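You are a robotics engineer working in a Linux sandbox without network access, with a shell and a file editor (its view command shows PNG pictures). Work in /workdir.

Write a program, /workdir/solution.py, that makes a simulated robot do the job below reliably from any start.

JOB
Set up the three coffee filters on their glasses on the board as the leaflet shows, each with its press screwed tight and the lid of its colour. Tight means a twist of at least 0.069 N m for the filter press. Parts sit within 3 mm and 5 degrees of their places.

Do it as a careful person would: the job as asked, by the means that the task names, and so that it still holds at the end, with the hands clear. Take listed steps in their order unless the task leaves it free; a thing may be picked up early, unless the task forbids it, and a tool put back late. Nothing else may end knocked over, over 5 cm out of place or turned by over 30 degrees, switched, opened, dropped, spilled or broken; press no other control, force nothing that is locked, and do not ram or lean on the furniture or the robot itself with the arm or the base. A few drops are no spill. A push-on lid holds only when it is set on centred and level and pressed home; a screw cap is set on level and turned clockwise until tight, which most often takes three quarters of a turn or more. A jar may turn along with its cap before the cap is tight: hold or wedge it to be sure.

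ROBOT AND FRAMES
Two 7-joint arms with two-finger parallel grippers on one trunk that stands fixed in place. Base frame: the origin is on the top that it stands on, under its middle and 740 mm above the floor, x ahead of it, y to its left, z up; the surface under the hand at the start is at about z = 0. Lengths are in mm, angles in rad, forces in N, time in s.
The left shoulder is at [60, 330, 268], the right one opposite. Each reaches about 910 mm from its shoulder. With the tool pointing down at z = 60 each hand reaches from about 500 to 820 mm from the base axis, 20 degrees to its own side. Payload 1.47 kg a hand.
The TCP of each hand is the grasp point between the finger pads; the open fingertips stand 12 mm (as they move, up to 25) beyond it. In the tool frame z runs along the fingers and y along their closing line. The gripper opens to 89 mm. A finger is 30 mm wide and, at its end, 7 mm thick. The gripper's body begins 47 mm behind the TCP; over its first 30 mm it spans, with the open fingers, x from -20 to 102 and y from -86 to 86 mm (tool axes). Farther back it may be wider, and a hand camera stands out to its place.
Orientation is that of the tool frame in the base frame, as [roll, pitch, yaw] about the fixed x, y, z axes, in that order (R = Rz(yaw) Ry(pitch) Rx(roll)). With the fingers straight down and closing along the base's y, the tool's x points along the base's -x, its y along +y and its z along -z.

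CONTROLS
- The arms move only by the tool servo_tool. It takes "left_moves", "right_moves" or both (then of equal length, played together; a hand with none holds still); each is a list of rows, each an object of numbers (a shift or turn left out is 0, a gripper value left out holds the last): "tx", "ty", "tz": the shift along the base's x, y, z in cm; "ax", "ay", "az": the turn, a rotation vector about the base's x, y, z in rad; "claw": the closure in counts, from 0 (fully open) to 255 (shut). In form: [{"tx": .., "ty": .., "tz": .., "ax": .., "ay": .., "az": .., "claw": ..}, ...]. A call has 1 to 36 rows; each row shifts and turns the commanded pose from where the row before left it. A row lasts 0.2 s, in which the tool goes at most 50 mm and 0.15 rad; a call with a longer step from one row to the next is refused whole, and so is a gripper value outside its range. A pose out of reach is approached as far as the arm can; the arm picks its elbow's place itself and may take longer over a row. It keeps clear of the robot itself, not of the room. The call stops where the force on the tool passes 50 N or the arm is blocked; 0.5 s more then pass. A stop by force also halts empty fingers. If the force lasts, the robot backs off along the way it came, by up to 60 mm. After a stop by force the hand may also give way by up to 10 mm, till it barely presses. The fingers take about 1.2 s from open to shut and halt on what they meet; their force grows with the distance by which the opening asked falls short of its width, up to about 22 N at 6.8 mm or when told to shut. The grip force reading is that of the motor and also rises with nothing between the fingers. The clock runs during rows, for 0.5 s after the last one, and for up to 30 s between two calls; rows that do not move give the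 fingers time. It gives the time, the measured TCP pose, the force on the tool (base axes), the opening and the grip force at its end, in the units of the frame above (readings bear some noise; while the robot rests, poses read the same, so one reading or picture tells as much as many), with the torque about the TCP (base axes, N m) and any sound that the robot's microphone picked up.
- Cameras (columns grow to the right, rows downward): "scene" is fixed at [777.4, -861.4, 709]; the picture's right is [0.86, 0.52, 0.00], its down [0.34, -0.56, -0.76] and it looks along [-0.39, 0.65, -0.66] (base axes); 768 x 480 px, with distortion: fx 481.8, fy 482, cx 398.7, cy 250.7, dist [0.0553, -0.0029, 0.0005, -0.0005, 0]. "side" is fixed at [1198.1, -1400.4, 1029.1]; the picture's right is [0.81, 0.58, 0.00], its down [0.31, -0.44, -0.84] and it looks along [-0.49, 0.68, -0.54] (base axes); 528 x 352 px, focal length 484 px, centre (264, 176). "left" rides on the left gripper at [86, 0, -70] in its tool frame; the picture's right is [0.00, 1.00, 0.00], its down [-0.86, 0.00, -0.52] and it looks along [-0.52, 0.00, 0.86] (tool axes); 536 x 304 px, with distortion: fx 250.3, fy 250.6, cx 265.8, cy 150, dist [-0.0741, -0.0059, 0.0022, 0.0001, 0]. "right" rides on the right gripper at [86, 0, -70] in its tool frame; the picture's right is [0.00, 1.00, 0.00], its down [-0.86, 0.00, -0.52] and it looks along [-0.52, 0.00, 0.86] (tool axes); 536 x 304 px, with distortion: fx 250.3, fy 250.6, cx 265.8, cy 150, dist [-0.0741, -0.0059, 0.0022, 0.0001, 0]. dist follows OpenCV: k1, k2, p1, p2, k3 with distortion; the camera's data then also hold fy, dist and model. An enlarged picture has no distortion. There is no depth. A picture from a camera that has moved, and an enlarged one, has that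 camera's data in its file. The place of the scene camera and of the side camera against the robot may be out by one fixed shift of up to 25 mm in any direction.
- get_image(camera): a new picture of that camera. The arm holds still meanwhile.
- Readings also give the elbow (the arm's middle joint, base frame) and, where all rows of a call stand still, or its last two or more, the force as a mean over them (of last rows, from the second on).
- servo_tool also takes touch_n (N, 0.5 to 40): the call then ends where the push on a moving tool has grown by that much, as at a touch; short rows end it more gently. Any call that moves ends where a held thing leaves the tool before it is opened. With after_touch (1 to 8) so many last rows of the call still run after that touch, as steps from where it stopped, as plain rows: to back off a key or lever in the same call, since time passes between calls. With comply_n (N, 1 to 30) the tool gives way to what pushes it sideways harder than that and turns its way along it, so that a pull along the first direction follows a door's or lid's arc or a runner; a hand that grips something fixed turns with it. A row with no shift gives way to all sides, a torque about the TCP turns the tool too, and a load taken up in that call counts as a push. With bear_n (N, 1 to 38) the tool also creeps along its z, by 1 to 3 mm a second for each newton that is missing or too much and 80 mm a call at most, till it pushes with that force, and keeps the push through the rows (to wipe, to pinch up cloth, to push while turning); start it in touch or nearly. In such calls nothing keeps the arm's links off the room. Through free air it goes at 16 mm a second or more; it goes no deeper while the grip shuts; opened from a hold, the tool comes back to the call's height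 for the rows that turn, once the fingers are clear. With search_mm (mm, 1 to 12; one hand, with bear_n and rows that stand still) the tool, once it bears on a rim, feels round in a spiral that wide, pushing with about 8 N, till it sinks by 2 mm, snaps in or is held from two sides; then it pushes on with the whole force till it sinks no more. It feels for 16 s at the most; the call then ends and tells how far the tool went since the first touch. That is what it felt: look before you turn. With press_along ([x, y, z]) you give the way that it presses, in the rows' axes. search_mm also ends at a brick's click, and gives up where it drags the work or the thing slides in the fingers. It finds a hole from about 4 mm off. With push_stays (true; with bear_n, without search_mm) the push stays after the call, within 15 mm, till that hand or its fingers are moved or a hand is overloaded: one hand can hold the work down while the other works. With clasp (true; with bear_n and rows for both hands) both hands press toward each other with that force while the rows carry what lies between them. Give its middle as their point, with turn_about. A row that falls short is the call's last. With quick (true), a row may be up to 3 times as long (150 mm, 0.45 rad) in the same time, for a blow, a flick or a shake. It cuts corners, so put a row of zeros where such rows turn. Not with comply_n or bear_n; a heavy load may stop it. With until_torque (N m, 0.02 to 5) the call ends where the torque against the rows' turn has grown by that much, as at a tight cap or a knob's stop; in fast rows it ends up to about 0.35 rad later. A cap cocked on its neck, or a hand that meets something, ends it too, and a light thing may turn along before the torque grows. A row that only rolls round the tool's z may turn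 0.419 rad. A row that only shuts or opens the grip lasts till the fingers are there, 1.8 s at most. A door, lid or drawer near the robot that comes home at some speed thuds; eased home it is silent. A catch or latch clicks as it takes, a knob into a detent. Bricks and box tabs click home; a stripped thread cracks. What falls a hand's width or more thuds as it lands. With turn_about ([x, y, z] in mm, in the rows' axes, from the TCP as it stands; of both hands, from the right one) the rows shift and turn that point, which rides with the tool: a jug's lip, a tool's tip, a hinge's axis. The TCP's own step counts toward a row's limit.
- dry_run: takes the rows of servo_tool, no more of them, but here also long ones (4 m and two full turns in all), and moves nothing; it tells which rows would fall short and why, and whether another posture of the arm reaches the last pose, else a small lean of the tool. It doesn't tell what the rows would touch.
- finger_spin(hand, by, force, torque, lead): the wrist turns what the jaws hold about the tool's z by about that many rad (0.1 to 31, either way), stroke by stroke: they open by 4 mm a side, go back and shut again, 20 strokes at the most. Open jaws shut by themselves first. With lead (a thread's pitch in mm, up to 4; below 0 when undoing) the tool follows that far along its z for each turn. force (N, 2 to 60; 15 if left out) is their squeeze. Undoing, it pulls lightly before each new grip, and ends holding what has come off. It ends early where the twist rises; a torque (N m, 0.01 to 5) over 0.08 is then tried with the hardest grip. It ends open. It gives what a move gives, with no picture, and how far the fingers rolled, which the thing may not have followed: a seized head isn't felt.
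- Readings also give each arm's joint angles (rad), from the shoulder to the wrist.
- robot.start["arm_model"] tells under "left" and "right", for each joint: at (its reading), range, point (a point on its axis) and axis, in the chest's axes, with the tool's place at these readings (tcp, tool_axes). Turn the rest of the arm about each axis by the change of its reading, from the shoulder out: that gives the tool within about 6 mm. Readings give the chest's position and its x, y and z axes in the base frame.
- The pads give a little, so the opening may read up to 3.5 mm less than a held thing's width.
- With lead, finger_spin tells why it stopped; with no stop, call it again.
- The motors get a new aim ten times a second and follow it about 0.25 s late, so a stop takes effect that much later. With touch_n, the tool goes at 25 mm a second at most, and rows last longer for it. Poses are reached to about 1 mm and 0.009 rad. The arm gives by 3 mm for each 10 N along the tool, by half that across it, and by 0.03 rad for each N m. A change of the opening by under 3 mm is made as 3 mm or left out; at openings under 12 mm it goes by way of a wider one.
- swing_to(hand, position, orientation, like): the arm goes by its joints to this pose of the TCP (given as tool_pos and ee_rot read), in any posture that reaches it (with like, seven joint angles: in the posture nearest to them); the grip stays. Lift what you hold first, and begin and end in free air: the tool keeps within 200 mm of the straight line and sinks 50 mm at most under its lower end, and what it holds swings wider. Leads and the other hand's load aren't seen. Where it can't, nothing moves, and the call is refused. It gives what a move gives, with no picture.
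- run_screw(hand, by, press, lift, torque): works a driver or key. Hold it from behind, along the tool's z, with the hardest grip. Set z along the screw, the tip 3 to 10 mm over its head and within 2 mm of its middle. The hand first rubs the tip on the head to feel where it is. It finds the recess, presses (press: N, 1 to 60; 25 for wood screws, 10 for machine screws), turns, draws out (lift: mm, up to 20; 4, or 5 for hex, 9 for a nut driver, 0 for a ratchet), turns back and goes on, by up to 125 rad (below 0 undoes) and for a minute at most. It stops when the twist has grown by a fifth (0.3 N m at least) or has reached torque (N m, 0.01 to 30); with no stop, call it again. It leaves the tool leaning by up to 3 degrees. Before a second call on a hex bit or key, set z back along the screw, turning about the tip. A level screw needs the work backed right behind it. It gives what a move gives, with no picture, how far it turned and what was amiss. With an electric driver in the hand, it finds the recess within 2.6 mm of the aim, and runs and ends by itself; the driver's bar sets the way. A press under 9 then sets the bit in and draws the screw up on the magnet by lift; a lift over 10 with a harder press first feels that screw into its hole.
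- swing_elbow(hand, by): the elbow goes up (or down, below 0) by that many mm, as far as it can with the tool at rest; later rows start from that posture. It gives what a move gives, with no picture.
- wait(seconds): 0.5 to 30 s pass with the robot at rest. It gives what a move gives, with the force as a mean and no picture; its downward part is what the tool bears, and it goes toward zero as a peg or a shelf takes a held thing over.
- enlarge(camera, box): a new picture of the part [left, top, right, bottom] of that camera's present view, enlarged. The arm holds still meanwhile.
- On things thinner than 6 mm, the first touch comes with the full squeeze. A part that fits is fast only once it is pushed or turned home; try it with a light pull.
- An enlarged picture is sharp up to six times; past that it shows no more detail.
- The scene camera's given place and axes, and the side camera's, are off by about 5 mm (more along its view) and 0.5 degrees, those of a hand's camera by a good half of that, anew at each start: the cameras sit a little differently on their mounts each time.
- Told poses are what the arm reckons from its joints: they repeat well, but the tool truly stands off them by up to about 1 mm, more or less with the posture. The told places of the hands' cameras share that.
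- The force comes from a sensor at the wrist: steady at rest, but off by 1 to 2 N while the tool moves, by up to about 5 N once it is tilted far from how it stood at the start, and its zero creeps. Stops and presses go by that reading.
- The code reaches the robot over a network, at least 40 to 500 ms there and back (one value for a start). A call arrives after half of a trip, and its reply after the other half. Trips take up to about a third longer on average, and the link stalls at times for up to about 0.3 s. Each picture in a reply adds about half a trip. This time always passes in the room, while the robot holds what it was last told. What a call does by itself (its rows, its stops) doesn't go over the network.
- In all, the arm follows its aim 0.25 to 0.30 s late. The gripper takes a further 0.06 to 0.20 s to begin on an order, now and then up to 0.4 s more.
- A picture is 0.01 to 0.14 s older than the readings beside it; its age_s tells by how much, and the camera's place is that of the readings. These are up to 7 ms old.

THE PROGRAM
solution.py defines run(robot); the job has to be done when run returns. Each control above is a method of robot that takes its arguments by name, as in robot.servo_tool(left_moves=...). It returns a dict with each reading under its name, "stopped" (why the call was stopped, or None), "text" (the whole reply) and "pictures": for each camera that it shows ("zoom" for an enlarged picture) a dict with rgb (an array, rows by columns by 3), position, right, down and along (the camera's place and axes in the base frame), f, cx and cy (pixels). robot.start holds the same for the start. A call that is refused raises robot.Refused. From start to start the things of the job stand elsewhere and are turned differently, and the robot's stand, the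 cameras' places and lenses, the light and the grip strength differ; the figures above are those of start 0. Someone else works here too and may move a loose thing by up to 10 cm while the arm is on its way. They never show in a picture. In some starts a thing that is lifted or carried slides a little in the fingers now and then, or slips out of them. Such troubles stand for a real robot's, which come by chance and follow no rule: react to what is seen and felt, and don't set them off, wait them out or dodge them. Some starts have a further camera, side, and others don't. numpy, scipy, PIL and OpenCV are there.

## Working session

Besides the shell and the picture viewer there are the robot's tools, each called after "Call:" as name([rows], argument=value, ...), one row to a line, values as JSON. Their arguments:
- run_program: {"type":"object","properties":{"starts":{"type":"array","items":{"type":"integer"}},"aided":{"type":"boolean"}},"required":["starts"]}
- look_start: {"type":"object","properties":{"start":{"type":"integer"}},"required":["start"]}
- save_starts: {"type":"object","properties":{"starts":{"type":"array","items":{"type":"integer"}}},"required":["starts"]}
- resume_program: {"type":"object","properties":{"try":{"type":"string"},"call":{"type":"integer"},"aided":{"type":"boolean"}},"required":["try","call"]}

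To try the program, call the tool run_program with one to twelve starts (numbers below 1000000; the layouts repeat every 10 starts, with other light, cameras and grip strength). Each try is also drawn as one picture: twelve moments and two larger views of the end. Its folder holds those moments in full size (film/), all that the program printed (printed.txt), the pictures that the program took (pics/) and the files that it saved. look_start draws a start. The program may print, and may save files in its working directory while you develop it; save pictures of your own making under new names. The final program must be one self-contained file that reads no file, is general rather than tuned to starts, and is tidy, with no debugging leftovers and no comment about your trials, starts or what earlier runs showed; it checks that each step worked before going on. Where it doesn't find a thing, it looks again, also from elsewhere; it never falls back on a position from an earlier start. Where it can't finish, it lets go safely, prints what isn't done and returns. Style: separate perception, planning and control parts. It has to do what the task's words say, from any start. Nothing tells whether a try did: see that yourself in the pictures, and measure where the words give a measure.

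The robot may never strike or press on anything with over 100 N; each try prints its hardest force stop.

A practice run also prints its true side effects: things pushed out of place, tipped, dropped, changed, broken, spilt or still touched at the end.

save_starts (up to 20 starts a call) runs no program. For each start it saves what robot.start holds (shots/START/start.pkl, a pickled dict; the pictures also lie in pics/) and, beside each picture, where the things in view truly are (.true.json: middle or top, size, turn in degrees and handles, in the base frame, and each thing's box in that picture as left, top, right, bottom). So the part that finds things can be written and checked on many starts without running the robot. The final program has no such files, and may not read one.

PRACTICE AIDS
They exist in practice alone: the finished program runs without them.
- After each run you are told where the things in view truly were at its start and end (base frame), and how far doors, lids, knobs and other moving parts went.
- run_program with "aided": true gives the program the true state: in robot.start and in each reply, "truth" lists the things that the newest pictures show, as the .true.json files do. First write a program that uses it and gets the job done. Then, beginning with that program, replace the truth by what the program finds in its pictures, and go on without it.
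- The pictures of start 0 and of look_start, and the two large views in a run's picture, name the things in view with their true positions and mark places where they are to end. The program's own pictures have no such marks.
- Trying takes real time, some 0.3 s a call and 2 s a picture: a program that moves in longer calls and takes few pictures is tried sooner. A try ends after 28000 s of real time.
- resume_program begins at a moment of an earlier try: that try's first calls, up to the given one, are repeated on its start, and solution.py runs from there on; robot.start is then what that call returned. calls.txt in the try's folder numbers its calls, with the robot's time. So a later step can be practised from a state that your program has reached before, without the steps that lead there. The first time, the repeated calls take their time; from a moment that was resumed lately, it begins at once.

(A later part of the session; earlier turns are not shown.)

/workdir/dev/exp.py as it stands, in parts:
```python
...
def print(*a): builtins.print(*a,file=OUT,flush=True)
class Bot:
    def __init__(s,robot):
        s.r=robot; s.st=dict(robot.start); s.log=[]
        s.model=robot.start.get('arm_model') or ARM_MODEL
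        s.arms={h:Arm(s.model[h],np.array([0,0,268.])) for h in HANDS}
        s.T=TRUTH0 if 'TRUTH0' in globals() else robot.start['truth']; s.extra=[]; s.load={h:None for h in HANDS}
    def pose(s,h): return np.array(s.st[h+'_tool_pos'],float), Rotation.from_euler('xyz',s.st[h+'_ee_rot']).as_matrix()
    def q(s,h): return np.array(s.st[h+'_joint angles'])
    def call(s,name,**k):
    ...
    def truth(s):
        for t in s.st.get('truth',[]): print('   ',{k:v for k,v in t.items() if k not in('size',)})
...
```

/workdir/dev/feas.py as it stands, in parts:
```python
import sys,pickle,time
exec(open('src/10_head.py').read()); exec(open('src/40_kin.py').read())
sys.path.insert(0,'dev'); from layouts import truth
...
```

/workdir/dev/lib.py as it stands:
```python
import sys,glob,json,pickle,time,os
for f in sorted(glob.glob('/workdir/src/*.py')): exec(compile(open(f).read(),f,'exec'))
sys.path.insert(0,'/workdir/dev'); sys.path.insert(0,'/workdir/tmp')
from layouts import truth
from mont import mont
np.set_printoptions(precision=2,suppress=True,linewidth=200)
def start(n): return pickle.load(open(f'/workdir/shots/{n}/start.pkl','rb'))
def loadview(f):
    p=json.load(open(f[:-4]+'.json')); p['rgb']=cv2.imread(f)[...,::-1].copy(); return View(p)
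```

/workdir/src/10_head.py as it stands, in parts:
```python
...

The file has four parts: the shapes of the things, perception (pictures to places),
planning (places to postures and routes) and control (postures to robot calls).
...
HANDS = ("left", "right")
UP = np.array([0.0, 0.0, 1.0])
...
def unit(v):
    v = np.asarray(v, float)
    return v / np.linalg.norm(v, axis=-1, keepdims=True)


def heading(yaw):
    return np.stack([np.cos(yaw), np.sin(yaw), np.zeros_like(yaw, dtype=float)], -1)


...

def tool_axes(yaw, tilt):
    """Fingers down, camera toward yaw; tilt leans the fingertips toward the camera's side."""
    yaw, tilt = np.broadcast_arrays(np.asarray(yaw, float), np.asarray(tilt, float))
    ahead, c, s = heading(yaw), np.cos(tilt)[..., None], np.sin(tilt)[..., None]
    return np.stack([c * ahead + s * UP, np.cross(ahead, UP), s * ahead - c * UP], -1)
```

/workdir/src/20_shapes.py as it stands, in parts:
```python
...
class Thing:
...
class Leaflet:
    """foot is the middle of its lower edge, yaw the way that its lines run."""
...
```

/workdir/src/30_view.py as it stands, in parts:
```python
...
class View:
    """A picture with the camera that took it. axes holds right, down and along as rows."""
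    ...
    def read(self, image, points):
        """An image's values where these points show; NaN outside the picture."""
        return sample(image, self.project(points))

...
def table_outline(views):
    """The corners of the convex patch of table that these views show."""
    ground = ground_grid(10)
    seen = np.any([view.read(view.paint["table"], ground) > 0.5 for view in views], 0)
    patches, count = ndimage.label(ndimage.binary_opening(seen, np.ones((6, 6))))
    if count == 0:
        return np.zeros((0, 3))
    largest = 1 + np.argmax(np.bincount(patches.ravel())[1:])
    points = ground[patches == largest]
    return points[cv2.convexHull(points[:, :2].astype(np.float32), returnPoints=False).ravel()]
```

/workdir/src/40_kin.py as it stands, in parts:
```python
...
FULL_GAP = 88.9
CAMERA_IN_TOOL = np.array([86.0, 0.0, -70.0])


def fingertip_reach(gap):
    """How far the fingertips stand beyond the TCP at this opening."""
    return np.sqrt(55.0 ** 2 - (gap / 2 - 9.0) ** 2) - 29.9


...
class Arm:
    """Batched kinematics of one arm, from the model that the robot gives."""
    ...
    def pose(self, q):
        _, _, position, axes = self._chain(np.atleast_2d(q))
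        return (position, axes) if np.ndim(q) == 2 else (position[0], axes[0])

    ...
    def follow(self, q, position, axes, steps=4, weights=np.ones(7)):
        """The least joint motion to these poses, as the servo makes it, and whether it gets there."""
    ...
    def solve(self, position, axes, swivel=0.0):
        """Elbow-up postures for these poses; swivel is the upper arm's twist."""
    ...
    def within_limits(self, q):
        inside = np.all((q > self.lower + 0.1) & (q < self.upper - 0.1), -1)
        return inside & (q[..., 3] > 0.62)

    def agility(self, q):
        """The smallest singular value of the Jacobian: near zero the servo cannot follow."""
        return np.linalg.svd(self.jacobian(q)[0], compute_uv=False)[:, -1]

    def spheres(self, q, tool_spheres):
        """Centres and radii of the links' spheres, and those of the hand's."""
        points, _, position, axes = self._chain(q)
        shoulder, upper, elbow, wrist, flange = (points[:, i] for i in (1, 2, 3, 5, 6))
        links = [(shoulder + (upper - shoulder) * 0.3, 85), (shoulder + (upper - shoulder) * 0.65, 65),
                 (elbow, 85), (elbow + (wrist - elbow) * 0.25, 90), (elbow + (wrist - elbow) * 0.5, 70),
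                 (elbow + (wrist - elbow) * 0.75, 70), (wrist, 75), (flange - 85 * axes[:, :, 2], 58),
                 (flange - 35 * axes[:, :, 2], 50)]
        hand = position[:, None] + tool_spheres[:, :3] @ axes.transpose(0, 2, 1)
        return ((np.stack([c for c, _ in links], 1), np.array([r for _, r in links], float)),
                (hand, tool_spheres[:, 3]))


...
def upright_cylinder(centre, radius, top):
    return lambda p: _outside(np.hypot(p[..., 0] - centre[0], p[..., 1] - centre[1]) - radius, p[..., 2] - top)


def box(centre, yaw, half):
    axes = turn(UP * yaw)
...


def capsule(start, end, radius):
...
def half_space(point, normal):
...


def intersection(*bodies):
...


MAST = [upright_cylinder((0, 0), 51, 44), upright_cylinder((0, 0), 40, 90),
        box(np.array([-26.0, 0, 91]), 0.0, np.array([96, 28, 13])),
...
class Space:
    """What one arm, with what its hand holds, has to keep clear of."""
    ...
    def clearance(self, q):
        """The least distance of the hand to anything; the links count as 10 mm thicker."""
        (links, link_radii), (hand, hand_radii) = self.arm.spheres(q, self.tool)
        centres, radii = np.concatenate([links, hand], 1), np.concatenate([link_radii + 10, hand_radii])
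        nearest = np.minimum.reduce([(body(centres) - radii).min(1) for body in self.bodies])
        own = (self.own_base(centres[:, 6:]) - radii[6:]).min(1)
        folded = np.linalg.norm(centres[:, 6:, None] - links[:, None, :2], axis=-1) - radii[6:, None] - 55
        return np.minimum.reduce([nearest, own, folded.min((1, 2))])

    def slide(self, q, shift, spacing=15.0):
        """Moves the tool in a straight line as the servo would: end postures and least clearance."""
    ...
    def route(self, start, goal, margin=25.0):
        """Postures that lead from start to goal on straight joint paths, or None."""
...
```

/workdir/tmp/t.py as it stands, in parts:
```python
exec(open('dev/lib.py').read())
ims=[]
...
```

View /workdir/tmp/a.png

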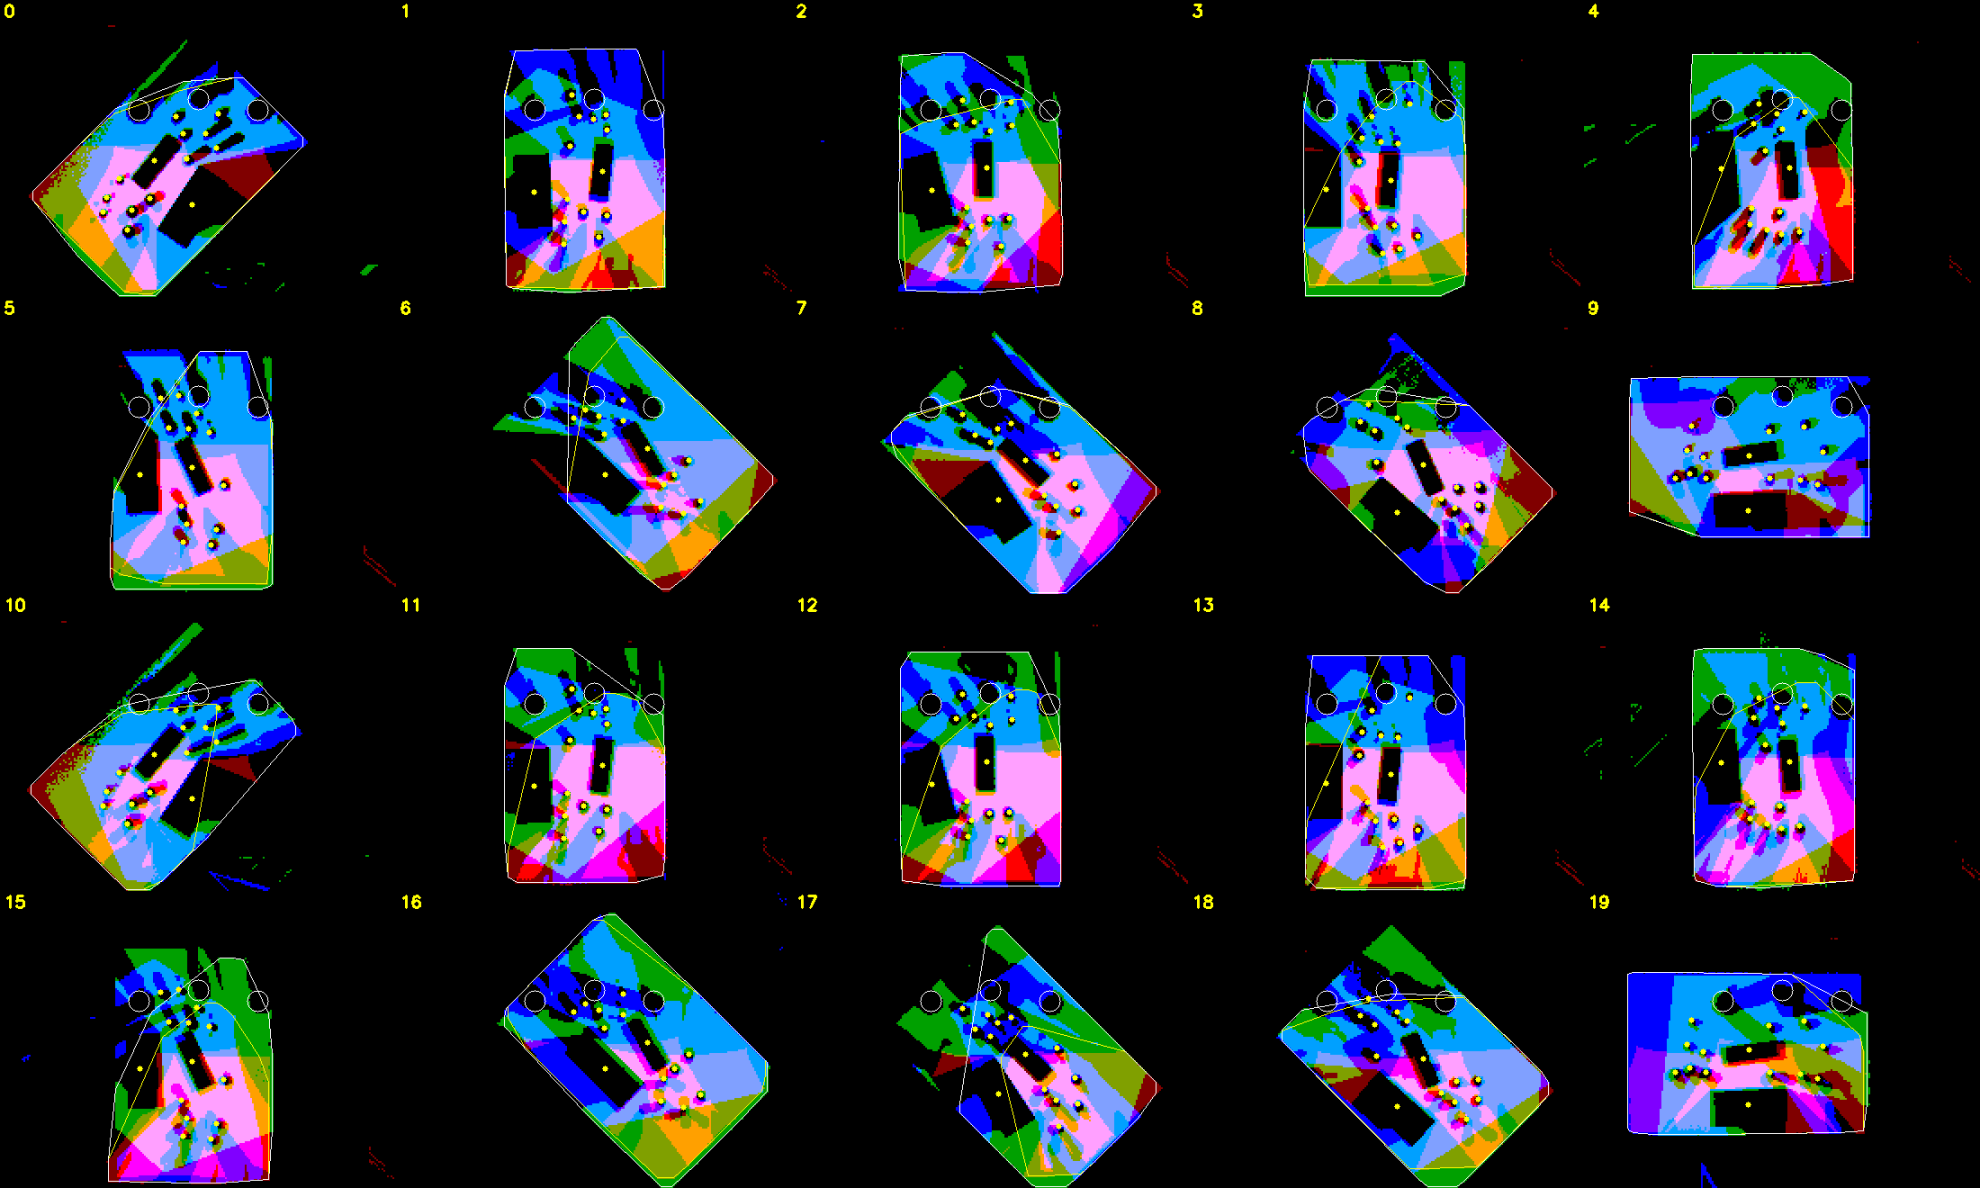

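```bash
cd /workdir && python3 - <<'E'
s=open('src/30_view.py').read()
a=s.index("    patches, count = ndimage.label(ndimage.binary_opening(seen"); b=s.index("    return points[cv2.convexHull")
s=s[:a]+'''    seen = ndimage.binary_opening(seen, np.ones((5, 5)))
    if not seen.any():
        return np.zeros((0, 3))
    patches = ndimage.label(ndimage.binary_dilation(seen, iterations=12))[0]
    points = ground[seen & (patches == np.argmax(np.bincount(patches[seen])))]
'''+s[b:]
open('src/30_view.py','w').write(s)

s=open('src/40_kin.py').read()
s=s.replace('''        links = [(shoulder + (upper - shoulder) * 0.3, 85), (shoulder + (upper - shoulder) * 0.65, 65),''','''        links = [(shoulder + (upper - shoulder) * 0.3, 80), (shoulder + (upper - shoulder) * 0.65, 65),''')
s=s.replace('''        nearest = np.minimum.reduce([(body(centres) - radii).min(1) for body in self.bodies])
''','''        nearest = (distance_to(self.bodies, centres[:, 1:]) - radii[1:]).min(1)
''')
s=s.replace('''MAST = [''','''def balls(centres, radii):
    def distance(p):
        squared = np.sum(p ** 2, -1)[..., None] - 2 * p @ centres.T + np.sum(centres ** 2, -1)
        return (np.sqrt(np.maximum(squared, 0)) - radii).min(-1)
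    return distance


def distance_to(bodies, points):
    return np.minimum.reduce([body(points) for body in bodies])


MAST = [''')
open('src/40_kin.py','w').write(s)
E
cat > src/50_plan.py <<'E'
# ======================================================================================
# Planning: what is known, and the postures for looking, moving parts and turning
# ======================================================================================

@dataclass(eq=False)
class Station:
    """One ring of the board, followed in stack by the parts that stand in it."""
    stack: list
    colour: str = ""
    tight: bool = False

    def holds(self, shape):
        return any(thing.shape is shape for thing in self.stack)

    def seat(self, shape):
        """Where the foot of the next part belongs."""
        below = [thing for thing in self.stack if thing.shape is not PRESS][-1]
        return np.append(below.foot[:2], shape.seat)


@dataclass
class World:
    table: np.ndarray           # corners of the table as far as it has been seen
    open_air: np.ndarray        # points that the robot filled at the start
    leaflet: Leaflet = None
    stations: list = field(default_factory=list)
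    loose: list = field(default_factory=list)
    mapped: bool = False        # whether the things on the table are known

    def wall(self):
        """A wall may stand along any edge of the table, till the leaflet shows which is the far one."""
        yaws = np.arange(72) * np.pi / 36
        if self.leaflet:
            yaws = self.leaflet.yaw + np.pi / 2 + np.linspace(-0.5, 0.5, 21)
        outward = heading(yaws)
        limits = (np.vstack([self.table, self.open_air]) @ outward.T).max(0) + 15
        return lambda p: (limits - p @ outward.T).min(-1)

    def tall_bodies(self):
        if not self.leaflet:
            return list(MAST)
        leaflet, height = self.leaflet, LEAFLET_SLANT * np.cos(LEAFLET_LEAN)
        stand = box(leaflet.foot + leaflet.back * LEAFLET_DEPTH / 2, leaflet.yaw,
                    np.array([LEAFLET_WIDTH / 2 + 8, LEAFLET_DEPTH / 2 + 8, height + 6]))
        return MAST + [intersection(stand, half_space(leaflet.foot + 6 * leaflet.normal, leaflet.normal))]

    def bodies(self, without=()):
        bodies = self.tall_bodies() + [self.wall()]
        if not self.mapped:
            return bodies + [half_space(UP * (150 if self.leaflet else 280), UP)]
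        ends = self.stations[0].stack[0].foot, self.stations[-1].stack[0].foot
        along = ends[1] - ends[0]
        bodies.append(box((ends[0] + ends[1]) / 2 * [1, 1, 0], np.arctan2(along[1], along[0]),
                          np.append(BOARD_HALF, RING.seat)))
        for thing in self.things():
            if thing in without:
                continue
            if thing.axis[2] > 0.98:
                bodies += [upright_cylinder(thing.foot, r, thing.foot[2] + top) for r, top in thing.shape.hull]
            else:
                bodies.append(capsule(thing.at(12), thing.at(thing.shape.height - 12), thing.shape.radius + 3))
        return bodies + [half_space(np.zeros(3), UP)]

    def things(self):
        return self.loose + [thing for station in self.stations for thing in station.stack]


@dataclass
class Hold:
    """How a part sits between the pads: the hand's tilt when the part is upright, and its foot (tool frame)."""
    shape: Shape
    tilt: float
    foot: np.ndarray

    @classmethod
    def planned(cls, shape, tilt):
        """The part's axis crosses the pads near their lowest corner, which stays at its lowest grip."""
        up = np.array([np.sin(tilt), 0, -np.cos(tilt)])
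        tip = fingertip_reach(shape.width)
        aside = -np.tanh(tilt / 0.3) * (7 if shape.grip_depth < 10 else 0)
        crossing = np.array([aside, 0, tip - shape.grip_depth])
        corner = np.array([-15 * np.sign(tilt), 0, tip])
        return cls(shape, tilt, crossing - up * ((crossing - corner) @ up + shape.lowest_grip))

    @property
    def axis(self):
        return np.array([np.sin(self.tilt), 0, -np.cos(self.tilt)])

    def tool_pose(self, foot, yaw):
        """Where the tool is when the part stands upright on this point."""
        axes = tool_axes(yaw, self.tilt)
        return foot - axes @ self.foot, axes

    def thing(self, colour, position, axes):
        return Thing(self.shape, colour, position + axes @ self.foot, axes @ self.axis)

    def spheres(self):
        points = skin(Thing(self.shape, "", self.foot, self.axis))
        return np.column_stack([points, np.full(len(points), 3.0)])


def skin(thing):
    """Points all over a thing's outer side."""
    heights = np.linspace(1, thing.shape.height - 1, 4)
    radii = np.array([max(r for r, top in thing.shape.hull if top >= z) for z in heights])
    around = heading(np.arange(10) * np.pi / 5) @ frame_along(thing.axis).T
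    return (thing.at(heights)[:, None] + radii[:, None, None] * around).reshape(-1, 3)


@dataclass
class Pick:
    side: str
    part: Thing
    hold: Hold
    yaw: float
    posture: np.ndarray     # from where the hand looks, and then goes in along its fingers
    lift: np.ndarray
    merit: float


@dataclass
class Place:
    yaw: float
    posture: np.ndarray     # from where the hand sees both the part and its seat
    hover: float            # the height of the part's foot over the other stacks
    merit: float


class Planner:
    SWIVELS = (0.0, 0.6, -0.6, 1.2, -1.2)
    TILTS = np.radians([0, 15, 30, -15, 42, 52, -30, 62])
    AMPLE = 22.0            # clearance beyond which more is no gain
    LEAST = 3.0

    def __init__(self, world, arms):
        self.world, self.arms = world, arms

    def other_arm(self, side, posture):
        arm = self.arms[other(side)]
        (links, radii), _ = arm.spheres(posture[None], np.zeros((0, 4)))
        position, axes = arm.pose(posture)
        centres = np.vstack([links[0], position + np.array([[15, 0, -25], [15, 0, -95]]) @ axes.T])
        return [balls(centres, np.append(radii, [95, 100])), upright_cylinder(arm.shoulder, 64, 335)]

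    def space(self, side, other_posture, gap=FULL_GAP, hold=None, without=()):
        bodies = self.world.bodies(without) + self.other_arm(side, other_posture)
        return Space(self.arms[side], bodies, gap, hold.spheres() if hold else None)

    def postures(self, side, position, axes, swivels=SWIVELS):
        """Postures for some of these poses, and the index of the pose for each."""
        arm = self.arms[side]
        index = np.repeat(np.arange(len(axes)), len(swivels))
        position = np.broadcast_to(position, (len(axes), 3))
        q, found = arm.solve(position[index], axes[index], np.tile(swivels, len(axes)))
        q, index = q[found], index[found]
        agile = arm.agility(q) > 0.035 if len(q) else []
        return q[agile], index[agile]

    def merit(self, clearance, q, start):
        """Room counts most; then a short way, a plain elbow and a wrist far from its stops."""
        merit = (np.minimum(clearance, self.AMPLE) - 0.7 * travel(start, q) - 1.5 * np.abs(q[:, 2])
                 - 6 * np.maximum(np.abs(q[:, 6]) - 2.4, 0))
        return np.where(clearance >= self.LEAST, merit, -np.inf)

    def rest(self, side, posture):
        """A posture that leaves the table to the other arm."""
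        arm, partner = self.arms[side], self.arms[other(side)]
        bearing, reach, height = (x.ravel() for x in np.meshgrid(np.radians(np.arange(-165, 166, 15)),
                                                                 (270, 340), (400, 480)))
        position = arm.shoulder * [1, 1, 0] + reach[:, None] * heading(bearing) + height[:, None] * UP
        q, _ = self.postures(side, position, tool_axes(bearing, 0), (0.0, 0.6, -0.6))
        q = np.vstack([posture, q])
        work = [capsule(partner.shoulder + 250 * UP, thing.foot + 330 * UP, 0) for thing in self.world.things()]
        (links, radii), _ = arm.spheres(q, np.zeros((0, 4)))
        away = np.minimum((distance_to(work, links[:, 2:]) - radii[2:]).min(1), 230)
        room = Space(arm, self.world.bodies()).clearance(q)
        return q[np.argmax(away + 8 * np.minimum(room, 30) - 6 * travel(posture, q))]

    def viewpoints(self, side, other_posture, targets, distance, yaws, tilts, gap=FULL_GAP):
        """Free postures that aim the camera at one of the targets, with nothing tall in between."""
        index, yaw, tilt = (x.ravel() for x in np.meshgrid(np.arange(len(targets)), yaws, tilts))
        axes = tool_axes(yaw, tilt)
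        camera = targets[index] - distance * axes @ CAMERA_AXES[2]
        q, which = self.postures(side, camera - axes @ CAMERA_IN_TOOL, axes, (0.0, 0.8, -0.8))
        if not len(q):
            return q
        free = self.space(side, other_posture, gap).clearance(q) > 25
        q, which = q[free], which[free]
        return q[self.in_sight(side, other_posture, camera[which], targets[index[which]])]

    def in_sight(self, side, other_posture, cameras, points):
        blocks = (self.world.tall_bodies() + self.other_arm(side, other_posture)
                  + [upright_cylinder(self.arms[side].shoulder, 60, 335)])
        shares = np.linspace(0.1, 0.92, 11)[:, None]
        rays = cameras[..., None, :] + shares * (points - cameras)[..., None, :]
        return distance_to(blocks, rays).min(-1) > 8

    def pick(self, side, start, other_posture, part, tilt):
        """The best way for this hand to take a standing part with this tilt, or None."""
        hold, shape = Hold.planned(part.shape, tilt), part.shape
        yaws = np.radians(np.arange(0, 360, 12))
        position, axes = hold.tool_pose(part.foot, yaws)
        q, which = self.postures(side, position, axes)
        space = self.space(side, other_posture, open_gap(shape), without=[part])
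        if len(q):
            free = space.clearance(q) >= self.LEAST
            q, which = q[free], which[free]
        if not len(q):
            return None
        fingers = axes[which][:, :, 2]
        backed, room = space.slide(q, -approach_length(hold) * fingers)
        lifts = np.stack([np.broadcast_to(LIFT * UP, fingers.shape), -LIFT * fingers])
        path = skin(part) + UNSEAT * UP + np.linspace(0, 1, 7)[:, None, None, None, None] * lifts[:, :, None]
        loaded = distance_to(space.bodies, path).min((0, 3))
        lift_room = np.stack([space.slide(q, UNSEAT * UP + lift, 25)[1] for lift in lifts])
        lift_room = np.where(loaded >= min(loaded[:, 0].max() - 1, 5), lift_room, -99) + [[0.5], [0]]
        merit = self.merit(np.minimum(room, lift_room.max(0)), backed, start)
        best = np.argmax(merit)
        if merit[best] == -np.inf:
            return None
        return Pick(side, part, hold, yaws[which[best]], backed[best],
                    lifts[lift_room[:, best].argmax(), best], merit[best])

    def place(self, side, start, other_posture, hold, seat, below=(), without=()):
        """The best way to set the held part on this seat, or None. below is the stack under it."""
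        yaws = np.radians(np.arange(0, 360, 12))
        position, axes = hold.tool_pose(seat, yaws)
        q, which = self.postures(side, position, axes)
        space = self.space(side, other_posture, release_gap(hold.shape), without=[*below, *without])
        if len(q):
            free = space.clearance(q) >= self.LEAST
            q, which = q[free], which[free]
        if not len(q):
            return None
        tops = [thing.top[2] for station in self.world.stations for thing in station.stack]
        hover = max(max(tops) + 28, seat[2] + 60)
        q, room = space.slide(q, (hover - seat[2]) * UP, 20)
        camera = (CAMERA_IN_TOOL - hold.foot) @ tool_axes(0, hold.tilt).T + hover * UP
        sight = tool_axes(0, hold.tilt) @ [-np.sin(0.25), 0, np.cos(0.25)]
        target = below[-1].top[2] if below else seat[2]
        aside = np.clip(camera[0] + sight[0] / sight[2] * (target - camera[2]), 0, 110)
        q, more_room = space.slide(q, -aside * heading(yaws[which]), 25)
        loaded = self.space(side, other_posture, hold.shape.width, hold, without).clearance(q)
        merit = self.merit(np.minimum.reduce([room, more_room, loaded]), q, start)
        best = np.argmax(merit)
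        return Place(yaws[which[best]], q[best], hover, merit[best]) if merit[best] > -np.inf else None

    def transfer(self, moves, starts, rests, busy):
        """Of these (part, station) pairs, the one to do next and its pick; or None.

        starts and rests give each arm's present and resting posture; busy is the arm that worked last.
        """
        best, best_merit = None, -np.inf
        for part, station in moves:
            for tilt in self.TILTS:
                for side in (busy, other(busy)):
                    penalty = 6 * abs(tilt) + 2 * (side != busy)
                    if self.AMPLE - penalty - 3 <= best_merit:
                        continue
                    pick = self.pick(side, starts[side], rests[other(side)], part, tilt)
                    place = pick and self.place(side, pick.posture, rests[other(side)], pick.hold,
                                                station.seat(part.shape), station.stack, [part])
                    merit = min(pick.merit, place.merit) - penalty if place else -np.inf
                    if merit > best_merit:
                        best, best_merit = (pick, station), merit
            if best_merit > 9:
                break
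        return best

    def turning(self, side, start, other_posture, station):
        """A posture over the press's knob, the tool's yaw there, and how far it can turn clockwise."""
        step = 0.2
        yaws = np.arange(-np.pi, np.pi, step)
        working = station.stack[-1].top + fingertip_reach(0) * UP
        q, which = self.postures(side, working, tool_axes(yaws, 0))
        if not len(q):
            return None
        arm, space = self.arms[side], self.space(side, other_posture, 0, without=station.stack)
        above, room = space.slide(q, TURNING_HOVER * UP, 20)
        able, stroke = room > 12, np.zeros(len(q))
        for i in range(1, 24):
            q, there = arm.follow(q, working, tool_axes(yaws[which] - i * step, 0), 2)
            able &= there & (np.abs(q[:, 6]) < 2.75) & arm.within_limits(q) & (space.clearance(q) > 12)
            stroke += step * able
        merit = self.merit(room, above, start) + 8 * stroke
        best = np.argmax(np.where(stroke > 0.7, merit, -np.inf))
        return (above[best], yaws[which[best]], stroke[best]) if stroke[best] > 0.7 else None


UNSEAT, LIFT, TURNING_HOVER = 12.0, 70.0, 40.0


def other(side):
    return HANDS[side == HANDS[0]]


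def travel(start, q):
    return np.abs((q - start) * [1.5, 1.5, 1, 1, 0.7, 0.7, 0.7]).max(-1)


def open_gap(shape):
    return shape.width + 17


def release_gap(shape):
    return shape.width + 14


def approach_length(hold):
    """How far back along its fingers the hand is clear of the part."""
    return 55.0 + 0.4 * hold.shape.radius + 20 * abs(np.sin(hold.tilt))


E
python3 - <<'E'
s=open('/workdir/src/10_head.py').read()
s=s.replace('''def tool_axes(''','''def frame_along(axis):
    """Axes, as columns, whose third one is this one."""
    first = unit(np.cross([0.0, 1.0, 0.0] if abs(axis[1]) < 0.9 else [1.0, 0.0, 0.0], axis))
    return np.column_stack([first, np.cross(axis, first), axis])


def tool_axes(''')
open('/workdir/src/10_head.py','w').write(s)
s=open('/workdir/src/40_kin.py').read()
s=s.replace('''CAMERA_IN_TOOL = np.array([86.0, 0.0, -70.0])
''','''CAMERA_IN_TOOL = np.array([86.0, 0.0, -70.0])
CAMERA_AXES = np.array([[0.0, 1.0, 0.0], [-0.856, 0.0, -0.517], [-0.517, 0.0, 0.856]])
''')
open('/workdir/src/40_kin.py','w').write(s)
E
cat >> dev/lib.py <<'E'
SH={'glass':GLASS,'cup':CUP,'press':PRESS,'lid':LID}
def as_thing(t):
    w=t['name'].split(); sh=SH.get(w[-1])
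    return sh and Thing(sh,w[0] if w[0] in COLOURS else 'pale',np.array([*t['centre'][:2],t['foot_top_z'][0]],float))
def true_world(T,table,air):
    w=World(table,air,mapped=True)
    for t in T:
        c=np.array(t['centre'])*[1,1,0]; y=np.radians(t['yaw'])
        if t['name']=='leaflet': w.leaflet=Leaflet(c-96*heading(y+np.pi/2),y)
        elif t['name']=='serving board': w.stations=[Station([Thing(RING,'gold',c+UP*20+k*90*heading(y))],col) for k,col in zip((-1,0,1),COLOURS)]
        else: w.loose.append(as_thing(t))
    return w
def layout_truth(n):
    T={}
    for m in (n%10,n%10+10):
        for t in truth(m): T[(t['name'],tuple(np.round(np.array(t['centre'])/1)))]=t
    out=[]
    for t in T.values():
        if not any(u['name']==t['name'] and np.linalg.norm(np.subtract(u['centre'],t['centre']))<10 for u in out): out.append(t)
    return out
E
cat > dev/dry.py <<'E'
exec(open('dev/lib.py').read())
def dry(n):
    st=start(n); arms={h:Arm(st['arm_model'][h],np.array([0,0,268.])) for h in HANDS}
    table=table_outline([View(p) for m in(n,n+10) for p in start(m)['pictures'].values()])
    w=true_world(layout_truth(n),table,np.zeros((1,3))); P=Planner(w,arms)
    q={h:np.array(st[h+'_joint angles']) for h in HANDS}
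    rests={h:P.rest(h,q[h]) for h in HANDS}; q=dict(rests); busy='left'
    print('layout',n,len(w.loose),{h:arms[h].pose(rests[h])[0].round() for h in HANDS})
    for shape in STEPS:
        while True:
            todo=[s for s in w.stations if not s.holds(shape)]
            if not todo: break
            parts=sorted([p for p in w.loose if p.shape is shape],key=lambda p:-min(np.linalg.norm(p.foot-a.shoulder) for a in arms.values()))
            moves=[(p,s) for s in todo for p in parts if p.colour in('pale',s.colour)]
            t=time.time(); r=P.transfer(moves,q,rests,busy)
            if not r: print('   FAIL',shape.name,[p.foot for p in parts]); [s.stack.append(Thing(shape,'',s.seat(shape))) for s in todo]; w.loose=[p for p in w.loose if p not in parts]; break
            pick,s=r; t1=time.time()-t; side=pick.side; oq=rests[other(side)]; r0=1
            if side!=busy: r0=P.space(busy,q[side]).route(q[busy],oq); q[busy]=oq; busy=side
            r1=P.space(side,oq,open_gap(shape)).route(q[side],pick.posture)
            pos,ax=pick.hold.tool_pose(pick.part.foot,pick.yaw); sp=P.space(side,oq,shape.width,without=[pick.part])
            q1,_=sp.slide(pick.posture[None],pos-arms[side].pose(pick.posture)[0]); q1,_=sp.slide(q1,UNSEAT*UP+pick.lift); q1=q1[0]
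            w.loose.remove(pick.part)
            pl=P.place(side,q1,oq,pick.hold,s.seat(shape),s.stack)
            r2=P.space(side,oq,shape.width,pick.hold).route(q1,pl.posture)
            pos,ax=pick.hold.tool_pose(s.seat(shape),pl.yaw)
            q[side]=sp.slide(pl.posture[None],pos+UP*60-arms[side].pose(pl.posture)[0])[0][0]
            s.stack.append(replace(pick.part,foot=s.seat(shape)))
            print('  %-10s %s %-5s tilt %3.0f merit %5.1f %5.1f lift %s routes %s  t %.1f %.1f'%(pick.part,pick.part.foot[:2],side,np.degrees(pick.hold.tilt),pick.merit,pl.merit,'up' if pick.lift[2]>69 else 'ax',[r if r in(None,1) else len(r) for r in(r0,r1,r2)],t1,time.time()-t),end='')
            if shape is PRESS:
                tr=P.turning(side,q[side],oq,s); print('  stroke',tr and (round(tr[2],1),tr[0]),end='')
            print(flush=True)
for n in map(int,sys.argv[1:]): dry(n)
E
(python3 dev/dry.py 0 1 2 3 4 > tmp/d1.txt 2>&1 &) ; time python3 dev/dry.py 5 6 7 8 9 > tmp/d2.txt 2>&1; sleep 20; cat tmp/d1.txt tmp/d2.txt
```

```text
layout 0 12 {'left': array([-10.,  69., 480.]), 'right': array([  60., -600.,  480.])}
  glass      [334. -62.] left  tilt   0 merit  21.0  21.7 lift up routes [1, 1, 1]  t 0.3 0.4
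  glass      [193.  40.] left  tilt   0 merit  21.2  21.0 lift up routes [1, 1, 1]  t 0.3 0.5
  glass      [270. 103.] right tilt   0 merit  20.5  20.9 lift up routes [1, 3, 2]  t 0.5 0.9
  red cup    [ 615. -369.] right tilt   0 merit  21.3  20.8 lift up routes [1, 1, 1]  t 0.3 0.4
  gold cup   [ 725. -391.] right tilt   0 merit  20.4  20.5 lift up routes [1, 1, 1]  t 0.3 0.4
  blue cup   [ 550. -270.] right tilt   0 merit  21.2  21.3 lift up routes [1, 1, 1]  t 0.3 0.4
  press      [ 628. -530.] right tilt   0 merit  21.1  20.7 lift up routes [1, 1, 1]  t 0.3 0.4  stroke (np.float64(4.6), array([ 0.59, -0.78,  0.  ,  2.69, -0.  ,  1.23, -1.26]))
  press      [ 545. -510.] right tilt   0 merit  20.9  21.1 lift up routes [1, 1, 2]  t 0.3 0.5  stroke (np.float64(4.6), array([ 0.3 , -0.61,  0.  ,  2.6 , -0.  ,  1.16, -1.36]))
  press      [ 441. -436.] right tilt   0 merit  21.4  21.5 lift up routes [1, 2, 2]  t 0.3 0.6  stroke (np.float64(4.6), array([ 0.09, -0.39,  0.  ,  2.43, -0.  ,  1.09, -1.77]))
  red lid    [  98. -123.] left  tilt   0 merit  21.0  21.6 lift up routes [1, 1, 2]  t 0.4 0.6
  gold lid   [194. -82.] left  tilt   0 merit  21.5  21.3 lift up routes [1, 2, 2]  t 0.3 0.6
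  blue lid   [ 83. 114.] left  tilt  15 merit  20.6  20.9 lift ax routes [1, 1, 2]  t 0.4 0.6
layout 1 12 {'left': array([-201.,  260.,  480.]), 'right': array([ 321., -260.,  480.])}
  glass      [ 809. -166.] right tilt  15 merit  20.5  21.1 lift up routes [1, 1, 1]  t 0.2 0.4
  glass      [ 684. -164.] right tilt   0 merit  21.6  21.4 lift up routes [1, 1, 2]  t 0.3 0.5
  glass      [ 556. -150.] right tilt   0 merit  21.5  21.3 lift up routes [1, 1, 2]  t 0.3 0.5
  red cup    [ 96. -85.] left  tilt   0 merit  21.2  21.1 lift up routes [1, 3, 1]  t 0.3 0.8
  gold cup   [ -24. -125.] left  tilt -15 merit  19.1  21.0 lift up routes [1, 2, 2]  t 0.5 0.9
  blue cup   [ 261. -132.] left  tilt   0 merit  21.5  21.3 lift up routes [1, 2, 2]  t 0.3 0.6
  press      [113.  -1.] left  tilt   0 merit  20.6  21.2 lift up routes [1, 2, 1]  t 0.2 0.4  stroke (np.float64(4.6), array([ 0.6 ,  0.17,  0.  ,  1.84, -0.  ,  1.13,  2.26]))
  press      [173.  74.] left  tilt   0 merit  21.3  21.4 lift up routes [1, 2, 2]  t 0.3 0.6  stroke (np.float64(4.6), array([ 0.69, -0.08,  0.  ,  2.14, -0.  ,  1.08,  1.95]))
  press      [89. 69.] left  tilt   0 merit  21.2  21.3 lift up routes [1, 1, 2]  t 0.2 0.5  stroke (np.float64(4.6), array([ 0.82, -0.33,  0.  ,  2.38, -0.  ,  1.09,  2.28]))
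  red lid    [626. -58.] left  tilt   0 merit  20.7  21.3 lift up routes [1, 1, 1]  t 0.3 0.4
  gold lid   [647.  70.] left  tilt   0 merit  21.4  21.2 lift up routes [1, 1, 2]  t 0.3 0.5
  blue lid   [769.  29.] left  tilt  15 merit  20.9  20.7 lift up routes [1, 1, 2]  t 0.2 0.4
layout 2 12 {'left': array([442., 269., 299.]), 'right': array([ 294., -195.,  480.])}
  glass      [ 798. -125.] right tilt  15 merit  20.5  21.0 lift up routes [1, 1, 2]  t 0.2 0.4
  glass      [ 709. -105.] right tilt   0 merit  21.3  21.0 lift up routes [1, 1, 1]  t 0.3 0.4
  glass      [ 604. -128.] right tilt   0 merit  21.6  21.3 lift up routes [1, 1, 2]  t 0.3 0.5
  red cup    [ 140. -189.] left  tilt   0 merit  21.1  21.2 lift up routes [1, 4, None]  t 0.2 1.4
  gold cup   [   5. -155.] left  tilt   0 merit  19.0  21.0 lift up routes [1, None, 3]  t 0.2 0.9
  blue cup   [129. -86.] right tilt   0 merit  19.9  21.4 lift up routes [1, 1, 2]  t 0.6 0.8
  press      [178.   2.] right tilt   0 merit  21.7  21.4 lift up routes [1, 2, 2]  t 0.3 0.6  stroke (np.float64(4.6), array([ 0.64,  0.16,  0.  ,  1.86,  0.  ,  1.12, -1.81]))
  press      [146. 122.] right tilt   0 merit  21.2  21.3 lift up routes [1, 1, 2]  t 0.3 0.5  stroke (np.float64(4.6), array([ 0.76, -0.07, -0.  ,  2.13,  0.  ,  1.08, -1.89]))
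  press      [ 17. 117.] right tilt   0 merit  18.5  20.9 lift up routes [1, 2, 2]  t 0.2 0.5  stroke (np.float64(4.6), array([ 0.93, -0.27, -0.  ,  2.33,  0.  ,  1.08, -1.93]))
  red lid    [661. 105.] left  tilt   0 merit  20.7  21.4 lift up routes [1, 1, 1]  t 0.3 0.4
  gold lid   [667.  -1.] left  tilt   0 merit  21.3  20.1 lift up routes [1, 1, 2]  t 0.3 0.5
  blue lid   [815.  63.] left  tilt  30 merit  21.2  20.8 lift up routes [1, 2, 2]  t 0.2 0.5
layout 3 12 {'left': array([-201.,  260.,  480.]), 'right': array([130., -69., 480.])}
  glass      [857. -19.] right tilt  42 merit  20.2  21.0 lift up routes [1, 1, 1]  t 0.3 0.4
  glass      [712. -56.] right tilt   0 merit  21.0  21.2 lift up routes [1, 2, 2]  t 0.3 0.6
  glass      [ 606. -102.] right tilt   0 merit  21.6  21.5 lift up routes [1, 2, 2]  t 0.3 0.6
  red cup    [ 219. -132.] right tilt   0 merit  19.5  20.7 lift up routes [1, 1, 1]  t 0.2 0.3
  gold cup   [ 97. -76.] right tilt  15 merit  19.5  21.0 lift up routes [1, 3, None]  t 0.4 1.0
  blue cup   [ 346. -146.] right tilt   0 merit  21.5  21.5 lift up routes [1, 2, 1]  t 0.3 0.5
  press      [237. -26.] right tilt   0 merit  21.6  21.3 lift up routes [1, 2, 2]  t 0.3 0.6  stroke (np.float64(4.6), array([ 0.62,  0.43, -0.  ,  1.48, -0.  ,  1.23, -1.64]))
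  press      [245.  68.] right tilt   0 merit  21.4  21.6 lift up routes [1, 2, 2]  t 0.3 0.6  stroke (np.float64(4.6), array([ 0.73,  0.2 , -0.  ,  1.8 , -0.  ,  1.14, -1.93]))
  press      [ 25. 133.] right tilt   0 merit  19.0  21.0 lift up routes [1, 2, 2]  t 0.2 0.5  stroke (np.float64(4.6), array([ 0.87,  0.02, -0.  ,  2.03, -0.  ,  1.09, -1.98]))
  red lid    [763. 179.] left  tilt  15 merit  20.4  21.3 lift up routes [1, None, 2]  t 0.3 0.6
  gold lid   [703.  47.] left  tilt   0 merit  21.2  21.1 lift up routes [1, 1, 2]  t 0.3 0.5
  blue lid   [833.  76.] left  tilt  30 merit  21.1  20.6 lift up routes [1, 2, 1]  t 0.2 0.5
layout 4 12 {'left': array([-201.,  260.,  480.]), 'right': array([ 321., -260.,  480.])}
  glass      [726. -84.] right tilt  15 merit  20.7  21.3 lift up routes [1, 1, 1]  t 0.4 0.6
  glass      [ 698. -180.] right tilt   0 merit  21.4  21.3 lift up routes [1, 1, 2]  t 0.3 0.5
  glass      [ 607. -169.] right tilt   0 merit  21.4  21.2 lift up routes [1, 1, 2]  t 0.3 0.5
  red cup    [ 137. -159.] left  tilt   0 merit  20.9  21.1 lift up routes [1, None, 1]  t 0.3 1.0
  gold cup   [  26. -129.] left  tilt   0 merit  18.9  21.0 lift up routes [1, 3, 2]  t 0.2 0.6
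  blue cup   [285. -92.] left  tilt   0 merit  21.6  21.4 lift up routes [1, 2, 2]  t 0.3 0.6
  press      [165.   1.] left  tilt   0 merit  21.6  21.3 lift up routes [1, 2, 2]  t 0.3 0.6  stroke (np.float64(4.6), array([ 0.6 ,  0.1 ,  0.  ,  1.94, -0.  ,  1.11,  1.85]))
  press      [ 70. 126.] right tilt   0 merit  20.6  21.3 lift up routes [2, 1, 2]  t 3.0 3.3  stroke (np.float64(4.6), array([ 0.86,  0.08, -0.  ,  1.96,  0.  ,  1.1 , -2.  ]))
  press      [ 83. -27.] right tilt -30 merit  11.8  21.7 lift ax routes [1, 2, 2]  t 2.6 2.9  stroke (np.float64(4.6), array([ 1.  , -0.12, -0.  ,  2.18,  0.  ,  1.08, -1.85]))
  red lid    [735.  99.] left  tilt  15 merit  20.4  21.1 lift up routes [1, None, 1]  t 0.5 0.9
  gold lid   [625. -11.] left  tilt   0 merit  21.2  21.1 lift up routes [1, 1, 2]  t 0.3 0.5
  blue lid   [751.  -2.] left  tilt  15 merit  20.9  20.7 lift up routes [1, 1, 2]  t 0.2 0.5
layout 5 12 {'left': array([-174.,  195.,  480.]), 'right': array([-201., -260.,  480.])}
  glass      [812. -84.] right tilt  30 merit  19.4  21.3 lift up routes [1, None, 2]  t 0.4 0.9
  glass      [712. -62.] right tilt   0 merit  21.4  20.8 lift up routes [1, 1, 1]  t 0.3 0.4
  glass      [612. -95.] right tilt   0 merit  21.5  20.2 lift up routes [1, 1, 1]  t 0.3 0.5
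  red cup    [ 178. -162.] left  tilt   0 merit  20.9  21.2 lift up routes [None, 3, 2]  t 0.3 1.2
  gold cup   [  14. -208.] left  tilt -15 merit  19.1  21.1 lift up routes [1, 2, 2]  t 0.5 0.9
  blue cup   [181. -54.] left  tilt   0 merit  21.6  21.7 lift up routes [1, 2, 1]  t 0.3 0.5
  press      [97. -7.] left  tilt  30 merit  16.1  21.2 lift ax routes [1, 2, 1]  t 1.9 2.1  stroke (np.float64(4.6), array([ 0.66,  0.2 , -0.  ,  1.8 , -0.  ,  1.14,  1.92]))
  press      [200.  62.] left  tilt   0 merit  21.5  21.5 lift up routes [1, 1, 1]  t 0.3 0.4  stroke (np.float64(4.6), array([ 0.83,  0.09, -0.  ,  1.94, -0.  ,  1.11,  1.88]))
  press      [  -3. -110.] left  tilt  15 merit  20.0  21.5 lift up routes [1, 2, 2]  t 0.4 0.7  stroke (np.float64(4.6), array([ 1.01,  0.03, -0.  ,  2.02, -0.  ,  1.09,  1.87]))
  red lid    [741. 103.] left  tilt  15 merit  21.3  21.3 lift up routes [1, 1, 1]  t 0.2 0.4
  gold lid   [495. 140.] left  tilt   0 merit  21.7  21.6 lift up routes [1, 2, 2]  t 0.3 0.6
  blue lid   [828.  71.] left  tilt  30 merit  21.1  21.0 lift up routes [1, 1, 2]  t 0.2 0.5
layout 6 12 {'left': array([195., 564., 480.]), 'right': array([130., -69., 480.])}
  glass      [650. 497.] left  tilt   0 merit  20.6  21.0 lift up routes [1, 1, 2]  t 0.3 0.5
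  glass      [617. 372.] left  tilt   0 merit  21.1  19.1 lift up routes [1, 1, 1]  t 0.3 0.4
  glass      [492. 388.] left  tilt  15 merit  20.7  19.1 lift up routes [1, 1, 1]  t 0.5 0.6
  red cup    [112.  27.] left  tilt -15 merit  19.0  20.8 lift ax routes [1, 1, 1]  t 0.8 0.9
  gold cup   [ 121. -113.] right tilt   0 merit  19.8  20.2 lift up routes [1, 1, 2]  t 0.2 0.6
  blue cup   [214.  59.] right tilt   0 merit  21.0  21.3 lift up routes [1, 2, 2]  t 0.3 0.6
  press      [ 79. -49.] right tilt -30 merit  14.6  20.8 lift ax routes [1, 3, 2]  t 1.2 1.7  stroke None
  press      [136. 160.] right tilt   0 merit  21.4  21.3 lift up routes [1, 2, 2]  t 0.2 0.5  stroke (np.float64(4.6), array([ 1.22,  0.78,  0.  ,  0.93, -0.  ,  1.44, -1.64]))
  press      [ 22. 160.] right tilt   0 merit  20.1  21.4 lift up routes [1, 3, 2]  t 0.2 0.5  stroke (np.float64(3.6), array([ 1.31,  0.46,  0.  ,  1.44, -0.  ,  1.24, -0.75]))
  red lid    [355. 525.] left  tilt   0 merit  21.1  21.3 lift up routes [1, 1, 2]  t 0.3 0.5
  gold lid   [436. 447.] left  tilt   0 merit  21.5  21.2 lift up routes [1, 2, 2]  t 0.3 0.5
  blue lid   [582. 590.] left  tilt   0 merit  20.6  20.3 lift up routes [1, 1, 1]  t 0.3 0.4
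layout 7 12 {'left': array([ 60., 600., 480.]), 'right': array([-10., -69., 480.])}
  glass      [757. 384.] left  tilt   0 merit  20.1  20.8 lift up routes [1, 2, 1]  t 0.3 0.5
  glass      [613. 367.] left  tilt   0 merit  21.4  21.1 lift up routes [1, 1, 2]  t 0.3 0.5
  glass      [550. 303.] left  tilt   0 merit  21.4  21.2 lift up routes [1, 1, 1]  t 0.3 0.5
  red cup    [219. -84.] left  tilt   0 merit  21.4  20.9 lift up routes [1, 1, 1]  t 0.3 0.4
  gold cup   [ 102. -153.] left  tilt  15 merit  20.2  21.3 lift ax routes [1, 2, 2]  t 0.4 0.7
  blue cup   [255.   0.] left  tilt   0 merit  21.2  21.4 lift up routes [1, 2, 2]  t 0.3 0.6
  press      [136. -12.] left  tilt   0 merit  21.0  20.8 lift up routes [1, 2, 2]  t 0.3 0.5  stroke (np.float64(4.6), array([ 0.18, -0.34, -0.  ,  2.39, -0.  ,  1.09,  1.84]))
  press      [182.  41.] left  tilt   0 merit  21.0  21.2 lift up routes [1, 2, 2]  t 0.3 0.6  stroke (np.float64(4.6), array([ 0.42, -0.49, -0.  ,  2.51, -0.  ,  1.12,  1.47]))
  press      [154. 118.] left  tilt   0 merit  20.0  21.4 lift up routes [1, 1, 1]  t 0.2 0.4  stroke (np.float64(4.6), array([ 0.69, -0.56, -0.  ,  2.56, -0.  ,  1.14,  1.35]))
  red lid    [485. 472.] left  tilt   0 merit  20.9  21.4 lift up routes [1, 2, 1]  t 0.3 0.5
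  gold lid   [320. 372.] left  tilt   0 merit  21.6  21.4 lift up routes [1, 2, 1]  t 0.3 0.5
  blue lid   [631. 487.] left  tilt   0 merit  20.9  20.9 lift up routes [1, 1, 1]  t 0.3 0.4
layout 8 12 {'left': array([ 60., 600., 480.]), 'right': array([-234., -160.,  400.])}
  glass      [716. 449.] left  tilt   0 merit  20.3  21.1 lift up routes [1, 1, 2]  t 0.3 0.6
  glass      [621. 383.] left  tilt   0 merit  21.5  21.2 lift up routes [1, 1, 2]  t 0.3 0.5
  glass      [571. 308.] left  tilt   0 merit  21.4  21.2 lift up routes [1, 1, 2]  t 0.3 0.5
  red cup    [191. -62.] left  tilt   0 merit  21.3  20.9 lift up routes [1, 1, 1]  t 0.3 0.4
  gold cup   [ 144. -145.] left  tilt   0 merit  20.8  20.9 lift up routes [1, 2, 1]  t 0.3 0.5
  blue cup   [369. -54.] left  tilt   0 merit  21.4  21.2 lift up routes [1, 1, 2]  t 0.3 0.5
  press      [120.  61.] left  tilt   0 merit  21.2  20.8 lift up routes [1, 2, 2]  t 0.2 0.5  stroke (np.float64(4.6), array([ 0.21, -0.18,  0.  ,  2.25,  0.  ,  1.08,  1.87]))
  press      [171. 115.] left  tilt   0 merit  20.6  21.7 lift up routes [1, 1, 2]  t 0.3 0.5  stroke (np.float64(4.6), array([ 0.37, -0.42,  0.  ,  2.46, -0.  ,  1.1 ,  1.63]))
  press      [ 46. -98.] left  tilt   0 merit  18.6  20.8 lift up routes [1, 2, 2]  t 0.2 0.5  stroke (np.float64(4.6), array([ 0.59, -0.64,  0.  ,  2.62, -0.  ,  1.17,  1.25]))
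  red lid    [498. 514.] left  tilt   0 merit  21.0  21.4 lift up routes [1, 2, 2]  t 0.3 0.6
  gold lid   [507. 394.] left  tilt   0 merit  21.6  21.3 lift up routes [1, 2, 2]  t 0.3 0.6
  blue lid   [605. 511.] left  tilt   0 merit  21.1  20.8 lift up routes [1, 1, 2]  t 0.3 0.5
layout 9 12 {'left': array([-10.,  69., 480.]), 'right': array([ 130., -591.,  480.])}
  glass      [459. -69.] left  tilt   0 merit  20.7  21.7 lift up routes [1, 1, 1]  t 0.3 0.4
  glass      [468. 104.] left  tilt   0 merit  21.5  21.4 lift up routes [1, 1, 2]  t 0.3 0.6
  glass      [490. 196.] left  tilt   0 merit  21.2  21.2 lift up routes [1, 1, 2]  t 0.3 0.6
  red cup    [ 433. -512.] right tilt   0 merit  21.2  20.7 lift up routes [1, 1, 1]  t 0.3 0.4
  gold cup   [ 457. -595.] right tilt   0 merit  20.6  20.8 lift up routes [1, 1, 1]  t 0.3 0.4
  blue cup   [ 457. -425.] right tilt   0 merit  21.2  21.4 lift up routes [1, 2, 1]  t 0.3 0.5
  press      [ 301. -530.] right tilt   0 merit  21.1  20.5 lift up routes [1, 2, 2]  t 0.3 0.6  stroke (np.float64(4.6), array([ 0.73, -0.4 ,  0.  ,  2.45, -0.  ,  1.1 , -1.72]))
  press      [ 340. -439.] right tilt   0 merit  20.8  21.0 lift up routes [1, 2, 2]  t 0.3 0.6  stroke (np.float64(4.6), array([ 0.49, -0.56,  0.  ,  2.56, -0.  ,  1.14, -1.37]))
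  press      [ 169. -502.] right tilt  15 merit  19.9  21.1 lift up routes [1, 1, 1]  t 0.2 0.3  stroke (np.float64(4.6), array([ 0.19, -0.63,  0.  ,  2.61, -0.  ,  1.16, -1.86]))
  red lid    [172. 123.] right tilt   0 merit  19.6  21.4 lift up routes [1, 2, 2]  t 0.3 0.5
  gold lid   [195. -75.] right tilt   0 merit  21.6  21.4 lift up routes [1, 2, 2]  t 0.3 0.6
  blue lid   [314. 229.] right tilt   0 merit  20.8  20.7 lift up routes [1, 1, 1]  t 0.2 0.3
real	0m39.425s
user	0m38.527s
sys	0m0.578s
```

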